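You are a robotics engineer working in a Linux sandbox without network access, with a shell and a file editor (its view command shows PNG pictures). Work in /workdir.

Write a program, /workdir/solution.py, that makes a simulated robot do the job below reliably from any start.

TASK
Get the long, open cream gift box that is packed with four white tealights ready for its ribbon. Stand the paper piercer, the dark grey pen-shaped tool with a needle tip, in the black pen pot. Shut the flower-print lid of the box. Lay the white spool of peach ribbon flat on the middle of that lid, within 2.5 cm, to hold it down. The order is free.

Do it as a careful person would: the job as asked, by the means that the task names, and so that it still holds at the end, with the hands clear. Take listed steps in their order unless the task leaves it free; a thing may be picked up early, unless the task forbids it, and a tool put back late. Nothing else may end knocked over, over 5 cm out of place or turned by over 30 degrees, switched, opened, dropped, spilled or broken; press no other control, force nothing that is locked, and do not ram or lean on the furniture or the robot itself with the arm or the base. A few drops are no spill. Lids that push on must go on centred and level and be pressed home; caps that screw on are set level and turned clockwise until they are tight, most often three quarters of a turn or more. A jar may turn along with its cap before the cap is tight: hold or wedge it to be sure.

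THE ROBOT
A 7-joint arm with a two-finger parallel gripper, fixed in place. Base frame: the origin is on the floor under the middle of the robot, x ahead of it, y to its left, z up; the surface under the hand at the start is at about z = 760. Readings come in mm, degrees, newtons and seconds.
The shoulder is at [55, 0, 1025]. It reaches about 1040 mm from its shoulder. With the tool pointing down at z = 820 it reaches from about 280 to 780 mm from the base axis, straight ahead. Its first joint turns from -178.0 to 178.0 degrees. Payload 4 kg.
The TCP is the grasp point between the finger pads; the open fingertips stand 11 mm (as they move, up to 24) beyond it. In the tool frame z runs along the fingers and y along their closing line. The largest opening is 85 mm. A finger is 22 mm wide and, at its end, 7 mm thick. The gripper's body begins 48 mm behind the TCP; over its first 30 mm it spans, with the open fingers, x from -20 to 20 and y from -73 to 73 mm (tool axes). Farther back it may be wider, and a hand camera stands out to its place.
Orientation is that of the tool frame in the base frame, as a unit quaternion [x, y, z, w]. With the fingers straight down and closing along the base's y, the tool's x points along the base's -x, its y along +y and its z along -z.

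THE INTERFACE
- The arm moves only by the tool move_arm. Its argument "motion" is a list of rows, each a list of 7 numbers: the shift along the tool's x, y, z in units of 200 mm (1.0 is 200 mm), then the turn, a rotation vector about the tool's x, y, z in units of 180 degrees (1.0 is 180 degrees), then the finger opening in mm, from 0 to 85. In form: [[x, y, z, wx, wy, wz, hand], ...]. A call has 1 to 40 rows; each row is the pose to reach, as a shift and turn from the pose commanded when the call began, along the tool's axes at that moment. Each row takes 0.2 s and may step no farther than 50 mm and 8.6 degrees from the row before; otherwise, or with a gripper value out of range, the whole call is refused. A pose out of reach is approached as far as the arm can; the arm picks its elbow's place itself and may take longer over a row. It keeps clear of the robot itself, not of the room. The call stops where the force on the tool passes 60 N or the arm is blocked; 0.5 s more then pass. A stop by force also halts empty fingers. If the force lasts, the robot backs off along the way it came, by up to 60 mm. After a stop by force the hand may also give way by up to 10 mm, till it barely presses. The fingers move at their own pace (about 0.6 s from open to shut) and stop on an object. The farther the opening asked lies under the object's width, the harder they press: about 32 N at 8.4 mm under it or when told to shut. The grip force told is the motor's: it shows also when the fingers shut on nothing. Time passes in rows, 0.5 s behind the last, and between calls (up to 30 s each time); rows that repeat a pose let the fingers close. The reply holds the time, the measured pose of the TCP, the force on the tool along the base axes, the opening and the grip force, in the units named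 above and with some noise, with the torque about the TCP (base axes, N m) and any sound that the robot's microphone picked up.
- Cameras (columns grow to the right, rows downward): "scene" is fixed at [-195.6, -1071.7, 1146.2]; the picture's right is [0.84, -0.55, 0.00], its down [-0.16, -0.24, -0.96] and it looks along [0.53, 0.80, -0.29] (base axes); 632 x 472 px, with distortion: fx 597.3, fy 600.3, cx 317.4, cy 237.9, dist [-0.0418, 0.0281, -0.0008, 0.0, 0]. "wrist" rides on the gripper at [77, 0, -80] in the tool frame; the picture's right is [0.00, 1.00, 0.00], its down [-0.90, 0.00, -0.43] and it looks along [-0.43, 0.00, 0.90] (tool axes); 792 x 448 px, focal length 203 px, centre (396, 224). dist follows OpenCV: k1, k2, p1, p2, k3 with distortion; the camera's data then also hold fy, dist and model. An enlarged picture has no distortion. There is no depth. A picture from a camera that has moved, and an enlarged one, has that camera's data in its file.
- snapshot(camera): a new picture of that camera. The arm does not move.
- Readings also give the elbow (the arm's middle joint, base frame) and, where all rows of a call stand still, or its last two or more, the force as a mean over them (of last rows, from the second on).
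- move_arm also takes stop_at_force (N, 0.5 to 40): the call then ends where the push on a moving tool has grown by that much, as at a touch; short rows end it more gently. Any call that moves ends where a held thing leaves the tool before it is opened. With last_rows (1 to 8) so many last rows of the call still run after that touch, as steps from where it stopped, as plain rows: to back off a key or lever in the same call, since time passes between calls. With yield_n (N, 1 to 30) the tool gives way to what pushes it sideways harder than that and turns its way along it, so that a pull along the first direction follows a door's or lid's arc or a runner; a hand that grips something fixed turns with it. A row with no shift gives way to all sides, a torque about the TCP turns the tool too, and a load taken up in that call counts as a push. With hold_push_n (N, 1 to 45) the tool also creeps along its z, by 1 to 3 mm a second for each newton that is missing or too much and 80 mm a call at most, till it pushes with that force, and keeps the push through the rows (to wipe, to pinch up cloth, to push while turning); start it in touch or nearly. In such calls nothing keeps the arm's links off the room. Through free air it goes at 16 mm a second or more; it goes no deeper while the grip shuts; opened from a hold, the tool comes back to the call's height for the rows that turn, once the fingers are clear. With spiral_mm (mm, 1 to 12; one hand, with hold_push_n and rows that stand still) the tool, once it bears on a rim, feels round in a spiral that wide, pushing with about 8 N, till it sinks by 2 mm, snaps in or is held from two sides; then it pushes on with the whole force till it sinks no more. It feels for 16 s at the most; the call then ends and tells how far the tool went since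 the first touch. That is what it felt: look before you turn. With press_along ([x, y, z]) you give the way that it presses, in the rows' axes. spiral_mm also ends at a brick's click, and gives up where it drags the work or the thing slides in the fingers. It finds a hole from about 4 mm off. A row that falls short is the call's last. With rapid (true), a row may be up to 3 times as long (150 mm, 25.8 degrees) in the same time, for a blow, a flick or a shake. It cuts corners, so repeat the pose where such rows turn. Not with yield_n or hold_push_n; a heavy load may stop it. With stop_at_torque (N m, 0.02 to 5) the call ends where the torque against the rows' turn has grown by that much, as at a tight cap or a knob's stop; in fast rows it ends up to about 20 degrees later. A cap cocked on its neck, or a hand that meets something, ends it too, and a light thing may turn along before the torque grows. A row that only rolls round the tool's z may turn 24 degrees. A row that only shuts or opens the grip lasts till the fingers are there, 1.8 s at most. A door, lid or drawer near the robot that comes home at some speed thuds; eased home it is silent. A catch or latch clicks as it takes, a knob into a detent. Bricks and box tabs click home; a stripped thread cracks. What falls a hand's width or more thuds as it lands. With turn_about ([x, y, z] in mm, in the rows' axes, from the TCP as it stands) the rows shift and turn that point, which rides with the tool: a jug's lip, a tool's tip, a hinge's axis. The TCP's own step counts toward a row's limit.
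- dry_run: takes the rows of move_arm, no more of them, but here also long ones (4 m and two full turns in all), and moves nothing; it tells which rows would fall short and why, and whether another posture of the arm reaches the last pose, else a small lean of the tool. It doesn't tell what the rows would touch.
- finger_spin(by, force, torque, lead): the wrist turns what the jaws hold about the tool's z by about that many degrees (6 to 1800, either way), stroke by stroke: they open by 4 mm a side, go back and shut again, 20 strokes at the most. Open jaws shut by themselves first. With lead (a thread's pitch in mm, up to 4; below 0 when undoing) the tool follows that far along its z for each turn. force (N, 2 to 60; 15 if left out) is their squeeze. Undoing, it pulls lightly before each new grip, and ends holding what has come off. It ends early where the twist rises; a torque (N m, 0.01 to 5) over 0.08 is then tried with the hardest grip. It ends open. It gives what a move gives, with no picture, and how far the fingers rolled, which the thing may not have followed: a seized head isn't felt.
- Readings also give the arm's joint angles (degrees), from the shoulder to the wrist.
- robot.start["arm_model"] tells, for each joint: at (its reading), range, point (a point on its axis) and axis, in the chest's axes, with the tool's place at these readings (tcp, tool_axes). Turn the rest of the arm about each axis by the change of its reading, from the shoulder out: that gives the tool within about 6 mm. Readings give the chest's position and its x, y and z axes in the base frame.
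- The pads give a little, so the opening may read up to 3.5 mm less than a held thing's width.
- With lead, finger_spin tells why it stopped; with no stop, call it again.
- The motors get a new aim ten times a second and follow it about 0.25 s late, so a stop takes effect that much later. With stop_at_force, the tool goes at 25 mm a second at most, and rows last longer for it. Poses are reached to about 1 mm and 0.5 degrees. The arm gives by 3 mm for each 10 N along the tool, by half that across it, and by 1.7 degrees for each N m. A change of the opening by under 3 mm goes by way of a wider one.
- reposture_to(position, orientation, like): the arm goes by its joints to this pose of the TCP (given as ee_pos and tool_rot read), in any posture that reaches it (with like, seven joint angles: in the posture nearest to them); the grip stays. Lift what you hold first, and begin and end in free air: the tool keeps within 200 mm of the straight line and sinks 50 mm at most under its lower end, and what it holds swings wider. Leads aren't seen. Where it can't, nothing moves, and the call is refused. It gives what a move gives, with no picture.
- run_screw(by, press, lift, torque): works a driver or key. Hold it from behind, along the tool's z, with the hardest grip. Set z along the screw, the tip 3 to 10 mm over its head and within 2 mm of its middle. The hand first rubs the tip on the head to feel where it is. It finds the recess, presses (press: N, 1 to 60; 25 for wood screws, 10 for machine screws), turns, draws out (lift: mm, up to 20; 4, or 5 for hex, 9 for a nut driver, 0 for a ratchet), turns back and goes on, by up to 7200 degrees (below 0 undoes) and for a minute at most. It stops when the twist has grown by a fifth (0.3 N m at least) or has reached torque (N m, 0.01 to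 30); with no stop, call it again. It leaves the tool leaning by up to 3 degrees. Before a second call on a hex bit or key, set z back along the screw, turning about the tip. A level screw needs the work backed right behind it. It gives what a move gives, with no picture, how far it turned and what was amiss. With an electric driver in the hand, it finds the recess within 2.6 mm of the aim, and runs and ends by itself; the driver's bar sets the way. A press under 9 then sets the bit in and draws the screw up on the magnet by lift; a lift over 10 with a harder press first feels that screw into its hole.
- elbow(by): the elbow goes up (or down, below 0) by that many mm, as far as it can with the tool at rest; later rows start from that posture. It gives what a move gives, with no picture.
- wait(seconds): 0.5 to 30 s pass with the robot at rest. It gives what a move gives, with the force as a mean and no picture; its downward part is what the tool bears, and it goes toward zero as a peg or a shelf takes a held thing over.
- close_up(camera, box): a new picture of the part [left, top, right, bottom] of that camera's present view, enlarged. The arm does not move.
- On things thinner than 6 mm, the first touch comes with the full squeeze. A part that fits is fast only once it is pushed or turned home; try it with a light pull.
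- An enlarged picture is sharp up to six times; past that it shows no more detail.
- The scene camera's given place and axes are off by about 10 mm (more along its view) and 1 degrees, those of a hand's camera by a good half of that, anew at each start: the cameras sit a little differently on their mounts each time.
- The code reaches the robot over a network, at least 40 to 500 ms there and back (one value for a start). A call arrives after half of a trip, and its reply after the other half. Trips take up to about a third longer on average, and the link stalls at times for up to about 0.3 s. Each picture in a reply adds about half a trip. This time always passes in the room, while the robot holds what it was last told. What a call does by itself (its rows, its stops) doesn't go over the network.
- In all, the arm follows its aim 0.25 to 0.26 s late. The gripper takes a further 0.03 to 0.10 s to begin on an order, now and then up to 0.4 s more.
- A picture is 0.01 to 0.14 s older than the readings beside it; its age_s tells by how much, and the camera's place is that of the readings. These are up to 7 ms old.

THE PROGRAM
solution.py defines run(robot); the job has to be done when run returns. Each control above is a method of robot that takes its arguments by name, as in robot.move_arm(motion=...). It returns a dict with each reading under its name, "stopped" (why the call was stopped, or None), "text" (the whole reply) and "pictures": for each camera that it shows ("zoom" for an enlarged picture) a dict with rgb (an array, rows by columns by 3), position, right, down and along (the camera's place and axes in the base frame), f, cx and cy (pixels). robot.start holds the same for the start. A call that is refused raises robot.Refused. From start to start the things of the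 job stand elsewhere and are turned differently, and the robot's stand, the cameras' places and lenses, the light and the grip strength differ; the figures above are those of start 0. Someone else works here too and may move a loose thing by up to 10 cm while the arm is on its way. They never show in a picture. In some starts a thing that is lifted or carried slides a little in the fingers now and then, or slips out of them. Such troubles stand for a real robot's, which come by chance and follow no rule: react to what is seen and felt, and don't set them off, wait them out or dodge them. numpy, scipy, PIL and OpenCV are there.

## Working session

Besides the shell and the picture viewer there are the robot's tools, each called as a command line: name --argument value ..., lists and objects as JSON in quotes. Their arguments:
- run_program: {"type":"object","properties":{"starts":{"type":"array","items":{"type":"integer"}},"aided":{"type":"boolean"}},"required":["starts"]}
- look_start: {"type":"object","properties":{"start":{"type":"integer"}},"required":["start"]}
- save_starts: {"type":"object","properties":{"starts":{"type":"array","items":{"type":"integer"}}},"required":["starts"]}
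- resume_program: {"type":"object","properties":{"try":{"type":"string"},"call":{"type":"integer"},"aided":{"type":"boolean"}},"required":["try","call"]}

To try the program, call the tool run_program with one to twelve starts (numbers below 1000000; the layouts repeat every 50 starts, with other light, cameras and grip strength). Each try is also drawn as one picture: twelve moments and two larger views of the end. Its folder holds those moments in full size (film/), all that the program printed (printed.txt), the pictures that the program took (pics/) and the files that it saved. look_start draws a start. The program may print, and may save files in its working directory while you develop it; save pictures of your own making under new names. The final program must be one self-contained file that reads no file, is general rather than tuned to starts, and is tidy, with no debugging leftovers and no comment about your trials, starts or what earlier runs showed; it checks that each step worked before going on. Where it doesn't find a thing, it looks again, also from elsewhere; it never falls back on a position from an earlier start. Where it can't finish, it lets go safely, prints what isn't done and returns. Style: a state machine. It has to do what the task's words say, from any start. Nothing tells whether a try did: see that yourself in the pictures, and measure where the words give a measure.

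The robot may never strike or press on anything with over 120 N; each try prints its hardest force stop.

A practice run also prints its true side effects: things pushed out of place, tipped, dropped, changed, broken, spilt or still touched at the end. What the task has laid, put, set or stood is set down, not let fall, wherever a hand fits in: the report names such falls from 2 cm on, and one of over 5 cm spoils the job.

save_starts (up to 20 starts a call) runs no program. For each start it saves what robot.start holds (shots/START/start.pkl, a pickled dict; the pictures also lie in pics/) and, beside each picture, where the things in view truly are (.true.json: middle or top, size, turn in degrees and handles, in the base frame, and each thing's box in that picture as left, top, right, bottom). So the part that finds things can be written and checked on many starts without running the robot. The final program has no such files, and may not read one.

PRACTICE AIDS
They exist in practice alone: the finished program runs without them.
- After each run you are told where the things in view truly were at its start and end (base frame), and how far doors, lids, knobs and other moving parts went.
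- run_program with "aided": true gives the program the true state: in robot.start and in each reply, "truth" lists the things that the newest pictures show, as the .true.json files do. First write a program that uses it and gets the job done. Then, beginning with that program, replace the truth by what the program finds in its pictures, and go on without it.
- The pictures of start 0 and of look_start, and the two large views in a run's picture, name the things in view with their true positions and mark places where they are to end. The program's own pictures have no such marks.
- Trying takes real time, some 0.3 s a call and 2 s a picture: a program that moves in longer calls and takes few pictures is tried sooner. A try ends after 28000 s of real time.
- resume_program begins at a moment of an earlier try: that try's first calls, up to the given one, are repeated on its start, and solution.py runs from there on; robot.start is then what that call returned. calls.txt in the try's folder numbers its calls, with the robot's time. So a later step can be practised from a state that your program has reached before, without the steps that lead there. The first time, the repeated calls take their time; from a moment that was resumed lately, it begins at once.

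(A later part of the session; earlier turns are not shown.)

run_program --starts '[5,7,9,13]' --aided true

```text
start 5: the program crashed; ended at 8 s after 4 calls; force stops 0; side effects: none; picture: runs/023_start5/film.png
truly, at the start (base frame, mm): paper piercer middle [362.0, -594.0, 772.0], turned -108.0 degrees; pen pot top [128.0, -496.0, 764.0], turned 135.0 degrees; flowered gift box lid middle [356.0, -507.0, 807.0], turned to 112.9 degrees (shut 0.0, open 135.0); peach ribbon spool middle [551.0, -630.0, 766.0], turned 139.0 degrees; pencil middle [159.0, -487.0, 849.0], turned -163.0 degrees; pen middle [135.0, -468.0, 835.0], turned -105.0 degrees; pen middle [109.0, -475.0, 835.0], turned -43.0 degrees; tealight middle [366.0, -445.0, 774.0], turned -135.0 degrees; marker pen middle [138.0, -509.0, 831.0], turned -119.0 degrees; tealight middle [345.0, -477.0, 774.0], turned -67.0 degrees; pencil middle [97.0, -504.0, 849.0], turned 16.0 degrees; flowered gift box middle [333.0, -492.0, 775.0], turned -123.0 degrees; pen middle [120.0, -523.0, 835.0], turned 71.0 degrees; tealight middle [324.0, -509.0, 774.0], turned 0.0 degrees; pen pot middle [128.0, -496.0, 809.0], turned 135.0 degrees; tealight middle [303.0, -540.0, 774.0], turned 67.0 degrees
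truly, at the end (base frame, mm): paper piercer middle [362.0, -594.0, 772.0], turned -108.0 degrees; pen pot top [128.0, -496.0, 764.0], turned 135.0 degrees; flowered gift box lid middle [356.0, -507.0, 807.0], turned to 112.9 degrees (shut 0.0, open 135.0); peach ribbon spool middle [551.0, -630.0, 766.0], turned 139.0 degrees; pencil middle [159.0, -487.0, 849.0], turned -163.0 degrees; pen middle [135.0, -468.0, 835.0], turned -105.0 degrees; pen middle [109.0, -475.0, 835.0], turned -43.0 degrees; pencil middle [97.0, -504.0, 849.0], turned 16.0 degrees; marker pen middle [138.0, -509.0, 831.0], turned -119.0 degrees; pen middle [120.0, -523.0, 835.0], turned 71.0 degrees; pen pot middle [128.0, -496.0, 809.0], turned 135.0 degrees; tealight middle [366.0, -445.0, 774.0], turned -135.0 degrees; tealight middle [345.0, -477.0, 774.0], turned -67.0 degrees; flowered gift box middle [333.0, -492.0, 775.0], turned -123.0 degrees; tealight middle [324.0, -509.0, 774.0], turned 0.0 degrees; tealight middle [303.0, -540.0, 774.0], turned 67.0 degrees
truly, parts that move: flowered gift box lid turns from 0 (shut) to 135 (open) degrees: 112.9 at the start, 112.9 to 112.9 on the way, 112.9 at the end
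Traceback (most recent call last):
  File "solution.py", line 1234, in run
    def run(robot): job(Wrap(robot)); print()
                    ~~~^^^^^^^^^^^^^
  File "solution.py", line 1193, in job
    pad=Sighting(PAD,at_height(C('grid pad'),TABLE),T['grid pad']['yaw']); pad0=C('grid pad')
                               ~^^^^^^^^^^^^
  File "solution.py", line 1190, in <lambda>
    C=lambda n: np.array(T[n]['centre'])
                         ~^^^
KeyError: 'grid pad'

start 7: the program crashed; ended at 8 s after 4 calls; force stops 0; side effects: none; picture: runs/023_start7/film.png
truly, at the start (base frame, mm): paper piercer middle [365.0, -670.0, 771.0], turned -109.0 degrees; pen pot top [55.0, -529.0, 764.0], turned 38.0 degrees; flowered gift box lid middle [361.0, -583.0, 807.0], turned to 110.0 degrees (shut 0.0, open 135.0); peach ribbon spool middle [450.0, -441.0, 767.0], turned 143.0 degrees; pencil middle [51.0, -497.0, 849.0], turned -81.0 degrees; pen middle [78.0, -512.0, 835.0], turned -140.0 degrees; pen middle [82.0, -539.0, 835.0], turned 158.0 degrees; pencil middle [60.0, -560.0, 849.0], turned 100.0 degrees; pen middle [29.0, -518.0, 835.0], turned -26.0 degrees; marker pen middle [41.0, -537.0, 831.0], turned 144.0 degrees; pen pot middle [55.0, -529.0, 809.0], turned 38.0 degrees; tealight middle [371.0, -521.0, 774.0], turned -135.0 degrees; tealight middle [350.0, -552.0, 774.0], turned -68.0 degrees; flowered gift box middle [339.0, -568.0, 775.0], turned -124.0 degrees; tealight middle [328.0, -583.0, 774.0], turned -1.0 degrees; tealight middle [307.0, -615.0, 774.0], turned 66.0 degrees
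truly, at the end (base frame, mm): paper piercer middle [365.0, -670.0, 771.0], turned -109.0 degrees; pen pot top [55.0, -529.0, 764.0], turned 38.0 degrees; flowered gift box lid middle [361.0, -583.0, 807.0], turned to 110.0 degrees (shut 0.0, open 135.0); peach ribbon spool middle [450.0, -441.0, 767.0], turned 143.0 degrees; pencil middle [51.0, -497.0, 849.0], turned -81.0 degrees; pen middle [78.0, -512.0, 835.0], turned -140.0 degrees; pen middle [82.0, -539.0, 835.0], turned 158.0 degrees; tealight middle [371.0, -521.0, 774.0], turned -135.0 degrees; pencil middle [60.0, -560.0, 849.0], turned 100.0 degrees; ribbon middle [450.0, -440.0, 767.0], its own corners [[480.0, -425.0, 771.0], [480.0, -425.0, 762.0], [438.0, -406.0, 763.0], [439.0, -406.0, 772.0]], 14% lying open; tealight middle [350.0, -552.0, 774.0], turned -68.0 degrees; pen middle [29.0, -518.0, 835.0], turned -26.0 degrees; flowered gift box middle [339.0, -568.0, 775.0], turned -124.0 degrees; marker pen middle [41.0, -537.0, 831.0], turned 144.0 degrees; tealight middle [328.0, -583.0, 774.0], turned -1.0 degrees
truly, parts that move: flowered gift box lid turns from 0 (shut) to 135 (open) degrees: 110 at the start, 110 to 110 on the way, 110 at the end
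Traceback (most recent call last):
  File "solution.py", line 1234, in run
    def run(robot): job(Wrap(robot)); print()
                    ~~~^^^^^^^^^^^^^
  File "solution.py", line 1193, in job
    pad=Sighting(PAD,at_height(C('grid pad'),TABLE),T['grid pad']['yaw']); pad0=C('grid pad')
                               ~^^^^^^^^^^^^
  File "solution.py", line 1190, in <lambda>
    C=lambda n: np.array(T[n]['centre'])
                         ~^^^
KeyError: 'grid pad'

start 9: the program ran to its end; ended at 73 s after 54 calls; force stops 0; side effects: peach spool is still touched; peach ribbon is still touched; picture: runs/023_start9/film.png
truly, at the start (base frame, mm): paper piercer middle [730.0, -265.0, 771.0], turned -63.0 degrees; pen pot top [463.0, -578.0, 764.0], turned -168.0 degrees; flowered gift box lid middle [665.0, -207.0, 806.0], turned to 110.7 degrees (shut 0.0, open 135.0); peach ribbon spool middle [892.0, -187.0, 766.0], turned 2.0 degrees; tealight middle [636.0, -193.0, 773.0], turned -23.0 degrees; tealight middle [643.0, -230.0, 773.0], turned 44.0 degrees; flowered gift box middle [639.0, -212.0, 775.0], turned -79.0 degrees; tealight middle [629.0, -156.0, 773.0], turned -90.0 degrees; tealight middle [650.0, -268.0, 773.0], turned 111.0 degrees; grid pad middle [719.0, -297.0, 763.0], turned -90.0 degrees; pencil middle [472.0, -548.0, 849.0], turned -106.0 degrees; bone folder middle [678.0, -406.0, 768.0], turned -148.0 degrees; pen middle [443.0, -557.0, 835.0], turned -48.0 degrees; marker pen middle [480.0, -577.0, 831.0], turned -62.0 degrees; pen middle [435.0, -583.0, 835.0], turned 14.0 degrees; finished gift middle [795.0, -341.0, 782.0], turned -131.0 degrees
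truly, at the end (base frame, mm): paper piercer middle [728.0, -273.0, 770.0], turned -64.0 degrees; flowered gift box lid middle [651.0, -216.0, 806.0], turned to 75.3 degrees (shut 0.0, open 135.0); peach ribbon spool middle [685.0, -188.0, 828.0], turned 3.0 degrees; tealight middle [634.0, -199.0, 773.0], turned -23.0 degrees; flowered gift box middle [638.0, -218.0, 774.0], turned -80.0 degrees; tealight middle [628.0, -162.0, 773.0], turned -90.0 degrees; tealight middle [641.0, -237.0, 773.0], turned 43.0 degrees; tealight middle [648.0, -274.0, 773.0], turned 110.0 degrees; ribbon middle [798.0, -191.0, 785.0], its own corners [[673.0, -220.0, 833.0], [673.0, -220.0, 823.0], [901.0, -267.0, 760.0], [893.0, -272.0, 761.0]], 50% lying open; grid pad middle [716.0, -305.0, 762.0], turned -90.0 degrees; bead pot lid middle [810.0, -42.0, 784.0], turned -90.0 degrees; finished gift middle [791.0, -349.0, 782.0], turned -132.0 degrees; bead pot middle [813.0, -42.0, 773.0], turned -90.0 degrees; bone folder middle [674.0, -412.0, 768.0], turned -149.0 degrees; chipboard tag middle [765.0, 90.0, 761.0], turned -78.0 degrees; tealight middle [979.0, -164.0, 771.0], turned 47.0 degrees
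truly, parts that move: flowered gift box lid turns from 0 (shut) to 135 (open) degrees: 110.7 at the start, 75.3 to 111.3 on the way, 75.3 at the end
edge 33.5 away 0 0 35 grip F [-1, 0, 3] box [0, 0] | room 14 w7 F [0, 1, 4] box [-3, -6] | w14 F [1, 1, 3] box [-3, -6] | up8 F [0, 1, 0] box [-3, -6] | up20 F [0, 0, 0] box [-3, -6] | up35 F [0, 0, 0] box [-2, -7] | up50 F [0, 1, 0] box [-2, -7] | in50 F [0, 0, -1] box [-2, -7] | in120 F [0, 0, 0] box [-2, -7] | in220 F [0, 0, -1] box [-2, -7] |

start 13: the program crashed; ended at 8 s after 4 calls; force stops 0; side effects: none; picture: runs/023_start13/film.png
truly, at the start (base frame, mm): paper piercer middle [365.0, -600.0, 772.0], turned -109.0 degrees; pen pot top [214.0, -444.0, 764.0], turned -13.0 degrees; flowered gift box lid middle [360.0, -512.0, 808.0], turned to 110.0 degrees (shut 0.0, open 135.0); peach ribbon spool middle [515.0, -438.0, 767.0], turned 54.0 degrees; pencil middle [235.0, -420.0, 849.0], turned -132.0 degrees; pen middle [206.0, -417.0, 835.0], turned -77.0 degrees; pen middle [241.0, -451.0, 835.0], turned 169.0 degrees; pencil middle [192.0, -468.0, 849.0], turned 49.0 degrees; pen middle [223.0, -471.0, 835.0], turned 107.0 degrees; marker pen middle [198.0, -438.0, 831.0], turned 94.0 degrees; pen pot middle [214.0, -444.0, 809.0], turned -13.0 degrees; tealight middle [371.0, -450.0, 776.0], turned -135.0 degrees; tealight middle [349.0, -481.0, 775.0], turned -68.0 degrees; flowered gift box middle [339.0, -497.0, 776.0], turned -124.0 degrees; tealight middle [328.0, -513.0, 775.0], turned -1.0 degrees; tealight middle [307.0, -544.0, 775.0], turned 66.0 degrees
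truly, at the end (base frame, mm): paper piercer middle [365.0, -600.0, 772.0], turned -109.0 degrees; pen pot top [214.0, -444.0, 764.0], turned -13.0 degrees; flowered gift box lid middle [360.0, -512.0, 808.0], turned to 110.0 degrees (shut 0.0, open 135.0); peach ribbon spool middle [515.0, -438.0, 767.0], turned 54.0 degrees; pencil middle [235.0, -420.0, 849.0], turned -132.0 degrees; pen middle [241.0, -451.0, 835.0], turned 169.0 degrees; pen middle [206.0, -417.0, 835.0], turned -77.0 degrees; pencil middle [192.0, -468.0, 849.0], turned 49.0 degrees; pen middle [223.0, -471.0, 835.0], turned 107.0 degrees; marker pen middle [198.0, -438.0, 831.0], turned 94.0 degrees; pen pot middle [214.0, -444.0, 809.0], turned -13.0 degrees; tealight middle [371.0, -450.0, 776.0], turned -135.0 degrees; tealight middle [349.0, -481.0, 775.0], turned -68.0 degrees; flowered gift box middle [339.0, -497.0, 776.0], turned -124.0 degrees; tealight middle [328.0, -513.0, 775.0], turned -1.0 degrees; tealight middle [307.0, -544.0, 775.0], turned 66.0 degrees
truly, parts that move: flowered gift box lid turns from 0 (shut) to 135 (open) degrees: 110 at the start, 110 to 110 on the way, 110 at the end
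Traceback (most recent call last):
  File "solution.py", line 1234, in run
    def run(robot): job(Wrap(robot)); print()
                    ~~~^^^^^^^^^^^^^
  File "solution.py", line 1193, in job
    pad=Sighting(PAD,at_height(C('grid pad'),TABLE),T['grid pad']['yaw']); pad0=C('grid pad')
                               ~^^^^^^^^^^^^
  File "solution.py", line 1190, in <lambda>
    C=lambda n: np.array(T[n]['centre'])
                         ~^^^
KeyError: 'grid pad'
```

```bash
cd /workdir; ls; wc -l src/*; cat dev/build.sh; cat dev/exp7.py; cat dev/mkexp.py; cat dev/v1.py
```

```text
dev
pics
runs
shots
solution.py
src
start0
view
  145 src/1_core.py
  206 src/2_arm.py
  177 src/3_eye.py
  306 src/4_find.py
  167 src/5_pot.py
  178 src/6_plan.py
  361 src/7_job.py
 1540 total
#!/bin/sh
cd /workdir
if [ "$1" = final ]; then cat src/[1-7]*.py > solution.py; else cat src/[1-7]*.py dev/spy.py > solution.py; fi
python -c "import ast;ast.parse(open('solution.py').read())" && wc -l solution.py

def job(robot):
    arm=Arm(robot); eye=Eye(robot,arm); T={}
    def upd(r):
        for t in r.get('truth',[]): T[t['name']]=t
    upd(robot.start)
    cu=robot.close_up
    def close_up(**k):
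        r=cu(**k); upd(r); return r
    robot.close_up=close_up
    C=lambda n: np.array(T[n]['centre'])
    arm.pot=at_height(T['pen pot'].get('centre',T['pen pot'].get('top')),TABLE)
    arm.unwind(); c=C('peach ribbon spool'); eye.overview(arm.outward(c)-10)
    pad=Sighting(PAD,at_height(C('grid pad'),TABLE),T['grid pad']['yaw']); pad0=C('grid pad')
    spool=Sighting(SPOOL,at_height(c,760.5),0); views=eye.look_around(spool.foot+UP*13,135)
    near=TableMap(views,spool.foot,140,2.0,0.16); near.mark(bare=apart(near.points,spool.foot)<SPOOL_RADIUS+9)
    away=away_from_pad(pad,spool,2); piv0=np.array(T['flowered gift box lid']['pivot']); W=turn(UP,bearing(away))
    print('edge',round(beyond_pad(pad,spool.foot),1),'away',round(bearing(away)),end=' ')
    def state(label,pic=True):
        r=robot.wait(seconds=1); arm.reading=r; upd(robot.snapshot(camera='scene'))
        if pic: eye.picture(ring(C('peach ribbon spool'),110))
        d=(np.array(T['flowered gift box lid']['pivot'])-piv0)@W
        print(label,'F',np.round(r['force']@W).astype(int).tolist(),'box',d[:2].round().astype(int).tolist(),end=' | ')
    exec(open_variant,globals(),locals())
    experiment(**locals())
import sys,glob
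src=''.join(open(f).read() for f in sorted(glob.glob('/workdir/src/[1-6]*.py')))
exp=open('/workdir/dev/exp7.py').read().replace("    exec(open_variant,globals(),locals())\n","")
tail='''

class Wrap:
    def __init__(s,r): s._r=r
    def __getattr__(s,n): return getattr(s._r,n)
def run(robot): job(Wrap(robot)); print()
'''
open('/workdir/solution.py','w').write(src+exp+open(sys.argv[1]).read()+tail)

def experiment(arm,eye,near,spool,away,pad,state,**_):
    foot=spool.foot; opts=[]
    for side,skew,tilt in product((0,180),(-15,0,15),range(0,56,5)):
        g=SpoolGrip(bearing(away)+side+skew,tilt)
        poses=[g.entry(foot),g.pose(foot),g.pose(foot+away*10,20),g.pose(foot+away*10,-20)]
        opts.append((arm.effort(poses,OPEN)+(tilt/25)**2+max(near.crowding(placed_hand(p,OPEN),-3) for p in poses)/2+abs(skew)/15,g))
    g=cheapest(opts,'x'); print(round(g.heading-bearing(away)),g.tilt,end=' ')
    entry,axes=g.entry(foot); position=g.pose(foot)[0]
    arm.travel(entry+UP*45,axes,TABLE+110); arm.touch(entry,step=5)
    arm.touch(at_height(position,entry[2]),force=8,step=4); arm.touch(position-UP*2,step=1.5); arm.move(at_height(position,arm.position[2]+1))
    arm.fingers(ON_SPOOL); foot=foot+arm.position-position; state('grip')
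    room=next(d for d in range(10,41,2) if d==40 or near.crowding(ring(foot+away*(d+2),SPOOL_RADIUS),-6)>0); print('room',room,end=' ')
    wig=[0,7,14,20,14,7,0,-7,-14,-20,-14,-7]
    n=int(room/4+.5)*12; done=0
    for part in (n//24*12,n-n//24*12):
        poses=[g.pose(foot+away*room*(done+k+1)/n,wig[(done+k+1)%12]) for k in range(part)]; done+=part
        if not arm.follow(poses,stop_at_force=15): print('STOP',arm.reading['stopped'])
        state(f'w{room*done/n:.0f}')
    foot=foot+away*room
    for z in (8,20,35,50):
        arm.move(*g.pose(foot+UP*z),step=5); state(f'up{z}',z>10)
        if arm.reading['force'][2]<-2.4: return
    for k in (50,120,220):
        arm.move(*g.pose(foot+UP*(50+k*.05)-away*k),step=15); state(f'in{k}')
```

```bash
cd /workdir; cat src/1_core.py src/2_arm.py src/3_eye.py
```

```text
"""Get the tealight gift box ready for its ribbon.

A state machine shuts the lid, stands the paper piercer in the pen pot and lays
the ribbon spool on the lid. Things are found with the hand camera, looked at
again right before they are touched, and every step is checked afterwards.
Lengths are in mm, angles in degrees, forces in N.
"""
from collections import Counter
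from contextlib import suppress
from dataclasses import dataclass, replace
from functools import lru_cache
from itertools import combinations, product

import cv2
import numpy as np
from scipy import ndimage, optimize
from scipy.spatial.transform import Rotation

UP = np.array([0.0, 0.0, 1.0])
TABLE = 760.0
CLUTTER_HEIGHT = 45.0               # of the things that lie about on the table
OPEN = 85.0

BOX_LENGTH, BOX_WIDTH, BOX_HEIGHT = 162.0, 40.0, 20.0
TEALIGHT_RADIUS, TEALIGHT_PITCH, TEALIGHT_TOP = 18.0, 38.2, 16.0
SPOOL_RADIUS, SPOOL_HOLE, SPOOL_HEIGHT = 41.5, 10.0, 13.0
PIERCER_LENGTH, BARREL_LENGTH, PIERCER_RADIUS = 133.0, 111.0, 5.0
POT_RADIUS, POT_HEIGHT, POT_FLOOR, PENS_HEIGHT = 40.0, 98.0, 4.0, 180.0
PAD_LENGTH, PAD_WIDTH, PAD_HEIGHT = 433.0, 279.0, 5.0

BACK_HOLD = 15.0                    # from the piercer's back end to the pinch
OVER_PENS = PENS_HEIGHT + 8         # the needle's height before it goes down
PEN_CLEARANCE = 7.0                 # a leaning pen slips at a light touch
ROUND_PIERCER = 24.0                # the opening with which the fingers go down round it
LET_GO = 15.0                       # the opening that frees it between the pens
ON_SPOOL = 72.0                     # the opening asked to hold the spool


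class Setback(Exception):
    """A step did not go as planned; the state machine looks again and retries."""


# --------------------------------------------------------------------------
# Geometry
# --------------------------------------------------------------------------

def norm(vector):
    return np.linalg.norm(vector, axis=-1)


def wrap(angle):
    return (angle + 180.0) % 360.0 - 180.0


def bearing(vector):
    return float(np.degrees(np.arctan2(vector[1], vector[0])))


def level(heading):
    """The horizontal unit vector of that heading."""
    return np.array([np.cos(np.radians(heading)), np.sin(np.radians(heading)), 0.0])


def at_height(point, z):
    return np.array([point[0], point[1], z], float)


def apart(a, b):
    """Horizontal distance."""
    return norm(np.asarray(a)[..., :2] - np.asarray(b)[..., :2])


def turn(axis, angle):
    return cv2.Rodrigues(np.asarray(axis, float) * np.radians(angle))[0]


def angle_between(a, b):
    return np.degrees(np.arccos(np.clip((np.trace(a.T @ b) - 1) / 2, -1, 1)))


def attitude(heading, tilt=0.0):
    """Tool axes with the camera on the side of `heading` and the fingers leaning that way."""
    return turn(UP, heading) @ turn([0, 1, 0], -tilt) @ np.diag([1.0, -1.0, -1.0])


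def ring(centre, radius):
    return centre + radius * np.array([level(heading) for heading in range(0, 360, 30)])


def grid(centre, half, cell):
    """Points of a level square grid, indexed [row along y, column along x]."""
    steps = np.arange(-half, half + cell / 2, cell)
    x, y = np.meshgrid(steps, steps)
    return np.dstack([x, y, np.zeros_like(x)]) + centre


# --------------------------------------------------------------------------
# The hand's shape, in tool axes
# --------------------------------------------------------------------------

def finger_reach(opening):
    """How far the fingertips stand beyond the TCP; their links swing as they close."""
    return np.sqrt(57.2 ** 2 - (opening / 2 - 5.1) ** 2) - 32.7


def fingertip_pose(point, axes, opening, edge=0.0):
    """The TCP's place that brings the fingertips, `edge` along their width, to that point."""
    return point - axes @ [edge, 0.0, finger_reach(opening)]


def bar(start, end, half_thickness, half_width, spacing):
    """Points on the faces of a bar that runs between two (y, z) places."""
    start, end = np.array([0, *start], float), np.array([0, *end], float)
    along = end - start
    across = np.cross([1.0, 0, 0], along) / norm(along)
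    sizes = (norm(along), 2 * half_thickness, 2 * half_width)
    a, b, c = np.meshgrid(*(np.linspace(-1, 1, int(size / spacing) + 2) for size in sizes))
    on_face = np.max(np.abs([a, b, c]), axis=0) == 1
    return (start + np.outer((a[on_face] + 1) / 2, along)
            + np.outer(b[on_face] * half_thickness, across)
            + np.outer(c[on_face] * half_width, [1, 0, 0]))


@lru_cache(maxsize=None)
def hand_parts(opening):
    """Surface points of the pads, finger links and palm, one array for each convex part."""
    gap, tip = opening / 2, finger_reach(opening)
    crank = np.array([57.0, -64.0]) + np.array([4.0, -22.0]) * opening / OPEN
    finger = [bar((gap + 3.5, tip), (gap + 3.5, tip - 38), 3.5, 11, 5),
              bar((gap + 10.5, tip - 6), (gap + 10.5, tip - 38), 3.5, 11, 5),
              bar((gap + 2, tip - 44), (gap + 32, tip - 46), 7, 13, 6),
              bar((gap + 25, tip - 47), crank, 7, 13, 7),
              bar((gap + 7, tip - 45), (13, -77), 7, 19, 8)]
    return finger + [part * [1, -1, 1] for part in finger] + [bar((0, -48), (0, -95), 40, 20, 9)]


@lru_cache(maxsize=None)
def hand_points(opening):
    return np.vstack(hand_parts(opening))


# Spheres (x, y, z, radius) round the hand, its camera and the wrist.
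HAND_SPHERES = np.array([(0, 45, -50, 32), (0, -45, -50, 32), (0, 0, -70, 40), (77, 0, -95, 28),
                         (0, 0, -125, 58), (45, 0, -150, 48), (0, 0, -200, 50), (0, 0, -255, 52),
                         (0, 0, -310, 58)], float)


# --------------------------------------------------------------------------
# The arm
# --------------------------------------------------------------------------

class Arm:
    """Moves the tool by absolute poses, in easy postures and clear of the pen pot."""

    def __init__(self, robot):
        self.robot = robot
        self.reading = robot.start
        model = robot.start["arm_model"]
        points = np.array(model["point"])
        self.shoulder = at_height(points[0], points[1][2]) + robot.start["chest position"]
        self.upper_arm = norm(points[3] - points[1])
        self.forearm = norm(points[5] - points[3])
        self.hand_length = norm(model["tcp"] - points[5])
        self.opening = OPEN
        self.load = np.zeros((0, 4))
        self.pot = None
        self.position, self.axes = self.measured
        self.arrivals = 0

    @property
    def measured(self):
        return (np.array(self.reading["ee_pos"], float),
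                Rotation.from_quat(self.reading["tool_rot"]).as_matrix())

    @property
    def pose(self):
        return self.position, self.axes

    @property
    def width(self):
        return self.reading["width"]

    @property
    def holding(self):
        return self.width > self.opening + 6

    def outward(self, point):
        return bearing(point - self.shoulder)

    def posture(self, position, axes):
        """Joint angles, elbow and wrist with the elbow on top; None out of reach."""
        wrist = position - self.hand_length * axes[:, 2]
        span = wrist - self.shoulder
        cosine = ((span @ span - self.upper_arm ** 2 - self.forearm ** 2)
                  / (2 * self.upper_arm * self.forearm))
        if abs(cosine) > 1:
            return None
        bend = np.arccos(cosine)
        lean = np.arccos(span[2] / norm(span)) - np.arctan2(
            self.forearm * np.sin(bend), self.upper_arm + self.forearm * cosine)
        swing = np.arctan2(span[1], span[0])
        out = np.array([np.cos(swing), np.sin(swing), 0.0])
        side = np.array([-out[1], out[0], 0.0])
        ahead = out * np.sin(lean + bend) + UP * np.cos(lean + bend)
        under = out * np.cos(lean + bend) - UP * np.sin(lean + bend)
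        x, y, z = axes.T
        twist = np.arctan2(-z @ side, z @ under)
        hinge = side * np.cos(twist) + under * np.sin(twist)
        joints = [swing, lean, 0.0, bend, twist, np.arccos(np.clip(z @ ahead, -1, 1)),
                  np.arctan2(x @ hinge, -y @ hinge)]
        return np.degrees(joints), wrist - self.forearm * ahead, wrist

    def strain(self, position, axes):
        """How awkward a pose is for the joints; infinite near a limit or a singularity."""
        posture = self.posture(position, axes)
        if posture is None:
            return np.inf
        bend, twist, flex, roll = posture[0][3:]
        if not (16 <= bend <= 132 and 18 <= flex <= 112 and abs(twist) <= 115 and abs(roll) <= 172):
            return np.inf
        return ((twist / 90) ** 2 + (roll / 120) ** 2 + ((flex - 65) / 70) ** 2
                + ((bend - 75) / 80) ** 2)

    def pot_gap(self, position, axes, opening=None):
        """The room between the arm, with what it holds, and the pens; a pot not yet found may be anywhere."""
        side = (self.opening if opening is None else opening) / 2 + 6
        spheres = np.vstack([HAND_SPHERES, self.load, (0, side, 5, 22), (0, -side, 5, 22)])
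        centres, radii = spheres[:, :3] @ axes.T + position, spheres[:, 3]
        posture = self.posture(position, axes)
        if posture is not None:
            centres = np.vstack([centres, np.linspace(posture[2], posture[1], 5)])
            radii = np.append(radii, np.linspace(60, 110, 5))
        beside = 0 if self.pot is None else np.maximum(apart(centres, self.pot) - POT_RADIUS - 8, 0)
        above = np.maximum(centres[:, 2] - TABLE - PENS_HEIGHT, 0)
        return np.min(np.hypot(beside, above) - radii)

    def effort(self, poses, opening, least_gap=8.0):
        """The worst strain of those poses, and more the nearer one of them comes to the pot."""
        worst = max(self.strain(*pose) for pose in poses)
        if worst == np.inf:
            return worst
        gap = min(self.pot_gap(*pose, opening) for pose in poses)
        return worst + (max(55 - gap, 0) / 15) ** 2 if gap >= least_gap else np.inf

    def within_reach(self, position, axes):
        """That place, drawn toward the shoulder as far as the outstretched arm needs."""
        span = position - self.hand_length * axes[:, 2] - self.shoulder
        longest = 0.985 * (self.upper_arm + self.forearm)
        excess = norm(span[:2]) - np.sqrt(max(longest ** 2 - span[2] ** 2, 0))
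        return position - level(bearing(span)) * max(excess, 0)

    def leg(self, start, end, step, swing=7.0, curved=False):
        """Poses from start to end. The hand turns the way round that spares its last joint."""
        (p0, a0), (p1, a1) = start, end
        out0, out1 = self.outward(p0), self.outward(p1)
        spin = (wrap(bearing(a1[:, 1]) + 90 - out1) - wrap(bearing(a0[:, 1]) + 90 - out0)
                + wrap(out1 - out0))
        if angle_between(a0, a1) < 20:
            spin = wrap(spin)
        rest = Rotation.from_matrix(a0.T @ turn(UP, -spin) @ a1).as_rotvec(degrees=True)
        length = norm(p1 - p0) * (1.3 if curved else 1.0)
        count = int(np.ceil(max(length / step, (abs(spin) + norm(rest)) / swing, 1e-3)))
        poses = []
        for share in np.arange(1, count + 1) / count:
            position = p0 + (p1 - p0) * share
            axes = turn(UP, spin * share) @ a0 @ turn(rest, share)
            if curved and share < 1:
                radius = np.interp(share, [0, 1], [apart(p0, self.shoulder), apart(p1, self.shoulder)])
                round_base = self.shoulder + level(out0 + wrap(out1 - out0) * share) * radius
                position = self.within_reach(at_height(round_base, position[2]), axes)
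            poses.append((position, axes))
        return poses

    def note(self, reading, aim):
        """Take in a reply, keep track of the commanded pose, and tell whether the aim was reached."""
        self.reading = reading
        position, axes = self.measured
        arrived = (not reading["stopped"] and norm(position - aim[0]) < 6
                   and angle_between(axes, aim[1]) < 2)
        self.arrivals = self.arrivals + 1 if arrived else 0
        trust = max(1 / (self.arrivals + 1), 0.25)
        error = Rotation.from_matrix(aim[1].T @ axes).as_rotvec(degrees=True)
        self.position = aim[0] + (position - aim[0]) * trust
        self.axes = aim[1] @ turn(error, trust)
        return arrived

    def follow(self, poses, **guards):
        """Run through the poses; tell whether the last one was reached."""
        for first in range(0, len(poses), 40):
            part = poses[first:first + 40]
            rows = [[*(self.axes.T @ (position - self.position) / 200),
                     *(Rotation.from_matrix(self.axes.T @ axes).as_rotvec() / np.pi), self.opening]
                    for position, axes in part]
            if not self.note(self.robot.move_arm(motion=np.array(rows).tolist(), **guards), part[-1]):
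                return False
        return True

    def move(self, position, axes=None, step=20.0, **guards):
        """Go in a straight line; tell whether the tool got there."""
        return self.follow(self.leg(self.pose, (position, self.axes if axes is None else axes), step), **guards)

    def touch(self, position, axes=None, force=3.0, step=2.5):
        """Go slowly toward that place; tell whether something stopped the tool on the way."""
        return not self.move(position, axes, step, stop_at_force=force)

    def fingers(self, opening):
        self.opening = opening
        self.follow([self.pose] * 3)
        return self.width

    def weight(self):
        """The downward pull on the tool at rest."""
        return -self.robot.wait(seconds=1.5)["force"][2]

    def route(self, start, end, height=0.0, step=35.0):
        """Up, across and down: the lowest way from that height on that clears the pot."""
        wanted = min(60.0, self.pot_gap(*start) - 3, self.pot_gap(*end) - 3)
        lowest = max(height, min(start[0][2], end[0][2]))
        for z in np.arange(lowest, max(lowest, TABLE + 380) + 1, 35):
            over_start, over_end = ((self.within_reach(at_height(p, max(p[2], z)), a), a)
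                                    for p, a in (start, end))
            poses = self.leg(over_start, over_end, step, curved=True)
            if over_start[0][2] > start[0][2]:
                poses = self.leg(start, over_start, step) + poses
            if over_end[0][2] > end[0][2]:
                poses += self.leg(over_end, end, step)
            if min(self.pot_gap(*pose) for pose in poses) >= wanted:
                break
        return poses

    def travel(self, position, axes, height=TABLE + 95):
        """Take the empty hand through free air to that pose; if it sticks, by way of the plain posture."""
        if not self.follow(self.route(self.pose, (position, axes), height)):
            self.unwind()
            if not self.follow(self.route(self.pose, (position, axes), height)):
                raise Setback("the arm did not get to its aim")

    def carry(self, poses):
        if not (self.follow(poses) and self.holding):
            raise Setback("the arm did not get to its aim" if self.holding else "what was held slipped out")

    def unwind(self):
        """Rise, and take the plain posture: elbow on top, camera facing away from the base."""
        out = self.outward(self.position)
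        position, axes = at_height(self.shoulder + level(out) * 450, TABLE + 310), attitude(out, 10)
        if not self.follow(self.route(self.pose, (position, axes), TABLE + 160)):
            self.move(self.within_reach(at_height(self.position, position[2]), self.axes))
        with suppress(self.robot.Refused):
            self.note(self.robot.reposture_to(
                position=position.tolist(), orientation=Rotation.from_matrix(axes).as_quat().tolist(),
                like=self.posture(position, axes)[0].tolist()), (position, axes))


# --------------------------------------------------------------------------
# The hand camera
# --------------------------------------------------------------------------

def camera_axes(picture):
    axes = np.column_stack([picture["right"], picture["down"], picture["along"]])
    return Rotation.from_matrix(axes).as_matrix()


class View:
    """A picture in which the table is white, with its camera's place and the hand masked out."""

    def __init__(self, eye, picture, opening, held=()):
        self.eye = eye
        self.given_place, self.given_axes = np.array(picture["position"], float), camera_axes(picture)
        self.focal, self.centre = picture["f"], np.array([picture["cx"], picture["cy"]]) - 0.5
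        rgb = picture["rgb"].astype(np.float32)
        self.clear = np.ones(rgb.shape[:2], np.uint8)
        place, axes = eye.mount
        for part in [*hand_parts(round(opening)), *held]:
            seen = (part - place) @ axes
            seen = seen[seen[:, 2] > 12]
            if len(seen) > 2:
                outline = cv2.convexHull((seen[:, :2] / seen[:, 2:] * self.focal + self.centre).astype(np.int32))
                cv2.fillConvexPoly(self.clear, outline, 0)
                cv2.polylines(self.clear, [outline], True, 0, int(self.focal * eye.doubt) + 1)
        pixels = rgb[self.clear > 0] if self.clear.any() else rgb.reshape(-1, 3)
        light = pixels.mean(axis=1)
        low, high = np.percentile(light, [60, 92])
        self.colour = rgb / np.maximum(np.median(pixels[(light >= low) & (light <= high)], axis=0), 1)
        self.grey = self.colour.mean(axis=2)

    @property
    def place(self):
        return self.given_place + self.given_axes @ self.eye.shift

    @property
    def axes(self):
        return self.given_axes @ self.eye.twist

    def project(self, points):
        seen = (points - self.place) @ self.axes
        return seen[..., :2] / np.maximum(seen[..., 2:], 1e-3) * self.focal + self.centre

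    def sample(self, image, points):
        """That image's values at the points, and which of the points are in sight."""
        pixels = np.clip(self.project(points), -9, 9999).astype(np.float32)
        shape = pixels.shape[:-1]
        pixels = pixels.reshape(-1, shape[-1], 2)
        values = cv2.remap(image, pixels, None, cv2.INTER_LINEAR, borderMode=cv2.BORDER_REPLICATE)
        seen = cv2.remap(self.clear, pixels, None, cv2.INTER_NEAREST)
        return values.reshape(shape + image.shape[2:]), seen.reshape(shape) > 0

    def blurred(self, image, point, size):
        """That image without details finer than `size` at the distance of the point."""
        depth = max((point - self.place) @ self.axes[:, 2], 50)
        return cv2.GaussianBlur(image, (0, 0), max(0.4 * size * self.focal / depth, 0.3))


class Eye:
    """Aims the hand camera, takes enlarged pictures and learns how the camera sits on its mount."""

    def __init__(self, robot, arm):
        self.robot, self.arm = robot, arm
        picture = robot.start["pictures"]["wrist"]
        self.focal = picture["f"]
        self.centre = np.array([picture["cx"], picture["cy"]])
        self.size = np.array(picture["rgb"].shape[1::-1])
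        position, axes = arm.measured
        self.given_mount = (axes.T @ (picture["position"] - position), axes.T @ camera_axes(picture))
        self.shift, self.twist = np.zeros(3), np.eye(3)
        self.doubt = 0.12
        self.matches = []

    @property
    def mount(self):
        """The camera's place and axes in the tool's axes."""
        place, axes = self.given_mount
        return place + axes @ self.shift, axes @ self.twist

    def enlarged(self, box, held=()):
        reply = self.robot.close_up(camera="wrist", box=[int(round(edge)) for edge in box])
        return View(self, reply["pictures"]["zoom"], min(self.arm.width, OPEN), held)

    def picture(self, points, held=()):
        """An enlarged picture, from where the hand is, of the part that holds those points."""
        place, axes = self.mount
        seen = ((points - self.arm.position) @ self.arm.axes - place) @ axes
        pixels = seen[:, :2] / np.maximum(seen[:, 2:], 1.0) * self.focal + self.centre
        low, high = np.clip(pixels.min(axis=0), 0, self.size), np.clip(pixels.max(axis=0), 0, self.size)
        size = self.size * max(np.max((high - low) / self.size), 1 / 6)
        corner = np.clip((low + high - size) / 2, 0, self.size - size)
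        return self.enlarged([*corner, *(corner + size)], held)

    def aim(self, target, place, turned=None):
        """The easiest (cost, position, axes) that has the camera at `place`, the target in plain sight."""
        mount_place, mount_axes = self.mount
        out, best = self.arm.outward(place), (np.inf, None, None)
        for offset, tilt in product(range(-120, 121, 20) if turned is None else [turned], range(-10, 51, 6)):
            axes = attitude(out + offset, tilt)
            position = place - axes @ mount_place
            across, down, ahead = (target - place) @ axes @ mount_axes
            if ahead <= 0 or abs(across) > 0.9 * ahead or not -0.55 * ahead < down < 0.0:
                continue
            cost = self.arm.strain(position, axes) + (6 * (down / ahead + 0.28)) ** 2 + (across / ahead) ** 2
            if cost < best[0] and self.arm.pot_gap(position, axes) > 25:
                best = (cost, position, axes)
        return best

    def look(self, target, offset, half, turned=None):
        """A picture of `half` round the target from that offset, or from nearby where the arm needs it."""
        inward = -level(self.arm.outward(target))
        for rise, retreat in sorted(product((0, 40, 80, 120), (0, 30, 60, 100, 150, 200, -40, -80)),
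                                    key=lambda change: change[0] + abs(change[1])):
            _, position, axes = self.aim(target, target + offset + UP * rise + inward * retreat, turned)
            if position is not None:
                self.arm.travel(position, axes)
                return self.picture(ring(target, half))
        raise Setback("no place from which to look")

    def look_around(self, target, half, height=210.0):
        """Three pictures from above, far enough apart to tell heights."""
        out = self.arm.outward(target)
        too_far = max(apart(target, self.arm.shoulder) - 720, 0)
        middle = UP * height - level(out) * (15 + too_far)
        return [self.look(target, middle + level(out + side) * 45, half) for side in (180, 60, -60)]

    def overview(self, heading, radius=470.0):
        """A picture from high up of the whole depth of the table in that direction."""
        axes = attitude(heading, 22)
        place = at_height(self.arm.shoulder + level(heading) * radius, TABLE + 500)
        self.arm.travel(place - axes @ self.mount[0], axes, TABLE + 240)
        return self.enlarged(np.tile(self.size, 2) * [0.18, 0.0, 0.82, 0.64])

    def landmarks(self, view, centre):
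        """Distinct spots round that centre: their places on the table, descriptors and sight rays."""
        points = grid(at_height(centre, TABLE + 5), 210, 0.6)
        grey, seen = view.sample(view.blurred(view.grey, centre, 0.6), points)
        keys, descriptors = cv2.SIFT_create(1500, contrastThreshold=0.02).detectAndCompute(
            np.clip(grey * 200, 0, 255).astype(np.uint8), cv2.erode(seen.astype(np.uint8), np.ones((9, 9))))
        places = points[0, 0] + 0.6 * np.array([(key.pt[0] - 0.25, key.pt[1] - 0.25, 0) for key in keys]).reshape(-1, 3)
        return places, descriptors, (places - view.place) @ view.axes

    def calibrate(self, views, centre):
        """Adjust the camera's seat until the rays toward the same spots meet; tell whether they do."""
        marked = [(view, *self.landmarks(view, centre)) for view in views]
        for pair in combinations([entry for entry in marked if len(entry[1]) > 10], 2):
            (_, places_a, descriptors_a, _), (_, places_b, descriptors_b, _) = pair
            found = [(best.queryIdx, best.trainIdx)
                     for best, second in cv2.BFMatcher().knnMatch(descriptors_a, descriptors_b, k=2)
                     if best.distance < 0.7 * second.distance
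                     and apart(places_a[best.queryIdx], places_b[best.trainIdx]) < 45]
            for indices in found[::len(found) // 120 + 1]:
                self.matches.append([np.column_stack([view.given_axes, view.given_place, rays[index]])
                                     for (view, _, _, rays), index in zip(pair, indices)])
        if len(self.matches) < 60:
            return False
        matches = np.array(self.matches)
        axes, places, rays = matches[..., :3], matches[..., 3], matches[..., 4]

        def misses(seat):
            starts = places + axes @ seat[:3]
            ways = np.einsum("...ij,...j->...i", axes, rays @ turn(seat[3:], 1).T)
            across = np.cross(ways[:, 0], ways[:, 1])
            return np.sum((starts[:, 1] - starts[:, 0]) * across, axis=1) / norm(across)

        seat, prior = np.zeros(6), np.diag([0.02] * 3 + [2.0] * 3)
        for tolerance in np.geomspace(4, 0.3, 12):
            miss = misses(seat)
            slopes = np.column_stack([(misses(seat + step) - miss) / 1e-3 for step in np.eye(6) * 1e-3])
            weighted = slopes.T / (1 + (miss / tolerance) ** 2)
            seat -= np.linalg.solve(weighted @ slopes + prior, weighted @ miss + prior @ seat)
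        self.shift, self.twist = seat[:3], turn(seat[3:], 1)
        self.doubt = 0.04
        return np.median(abs(misses(seat))) < 0.8
```

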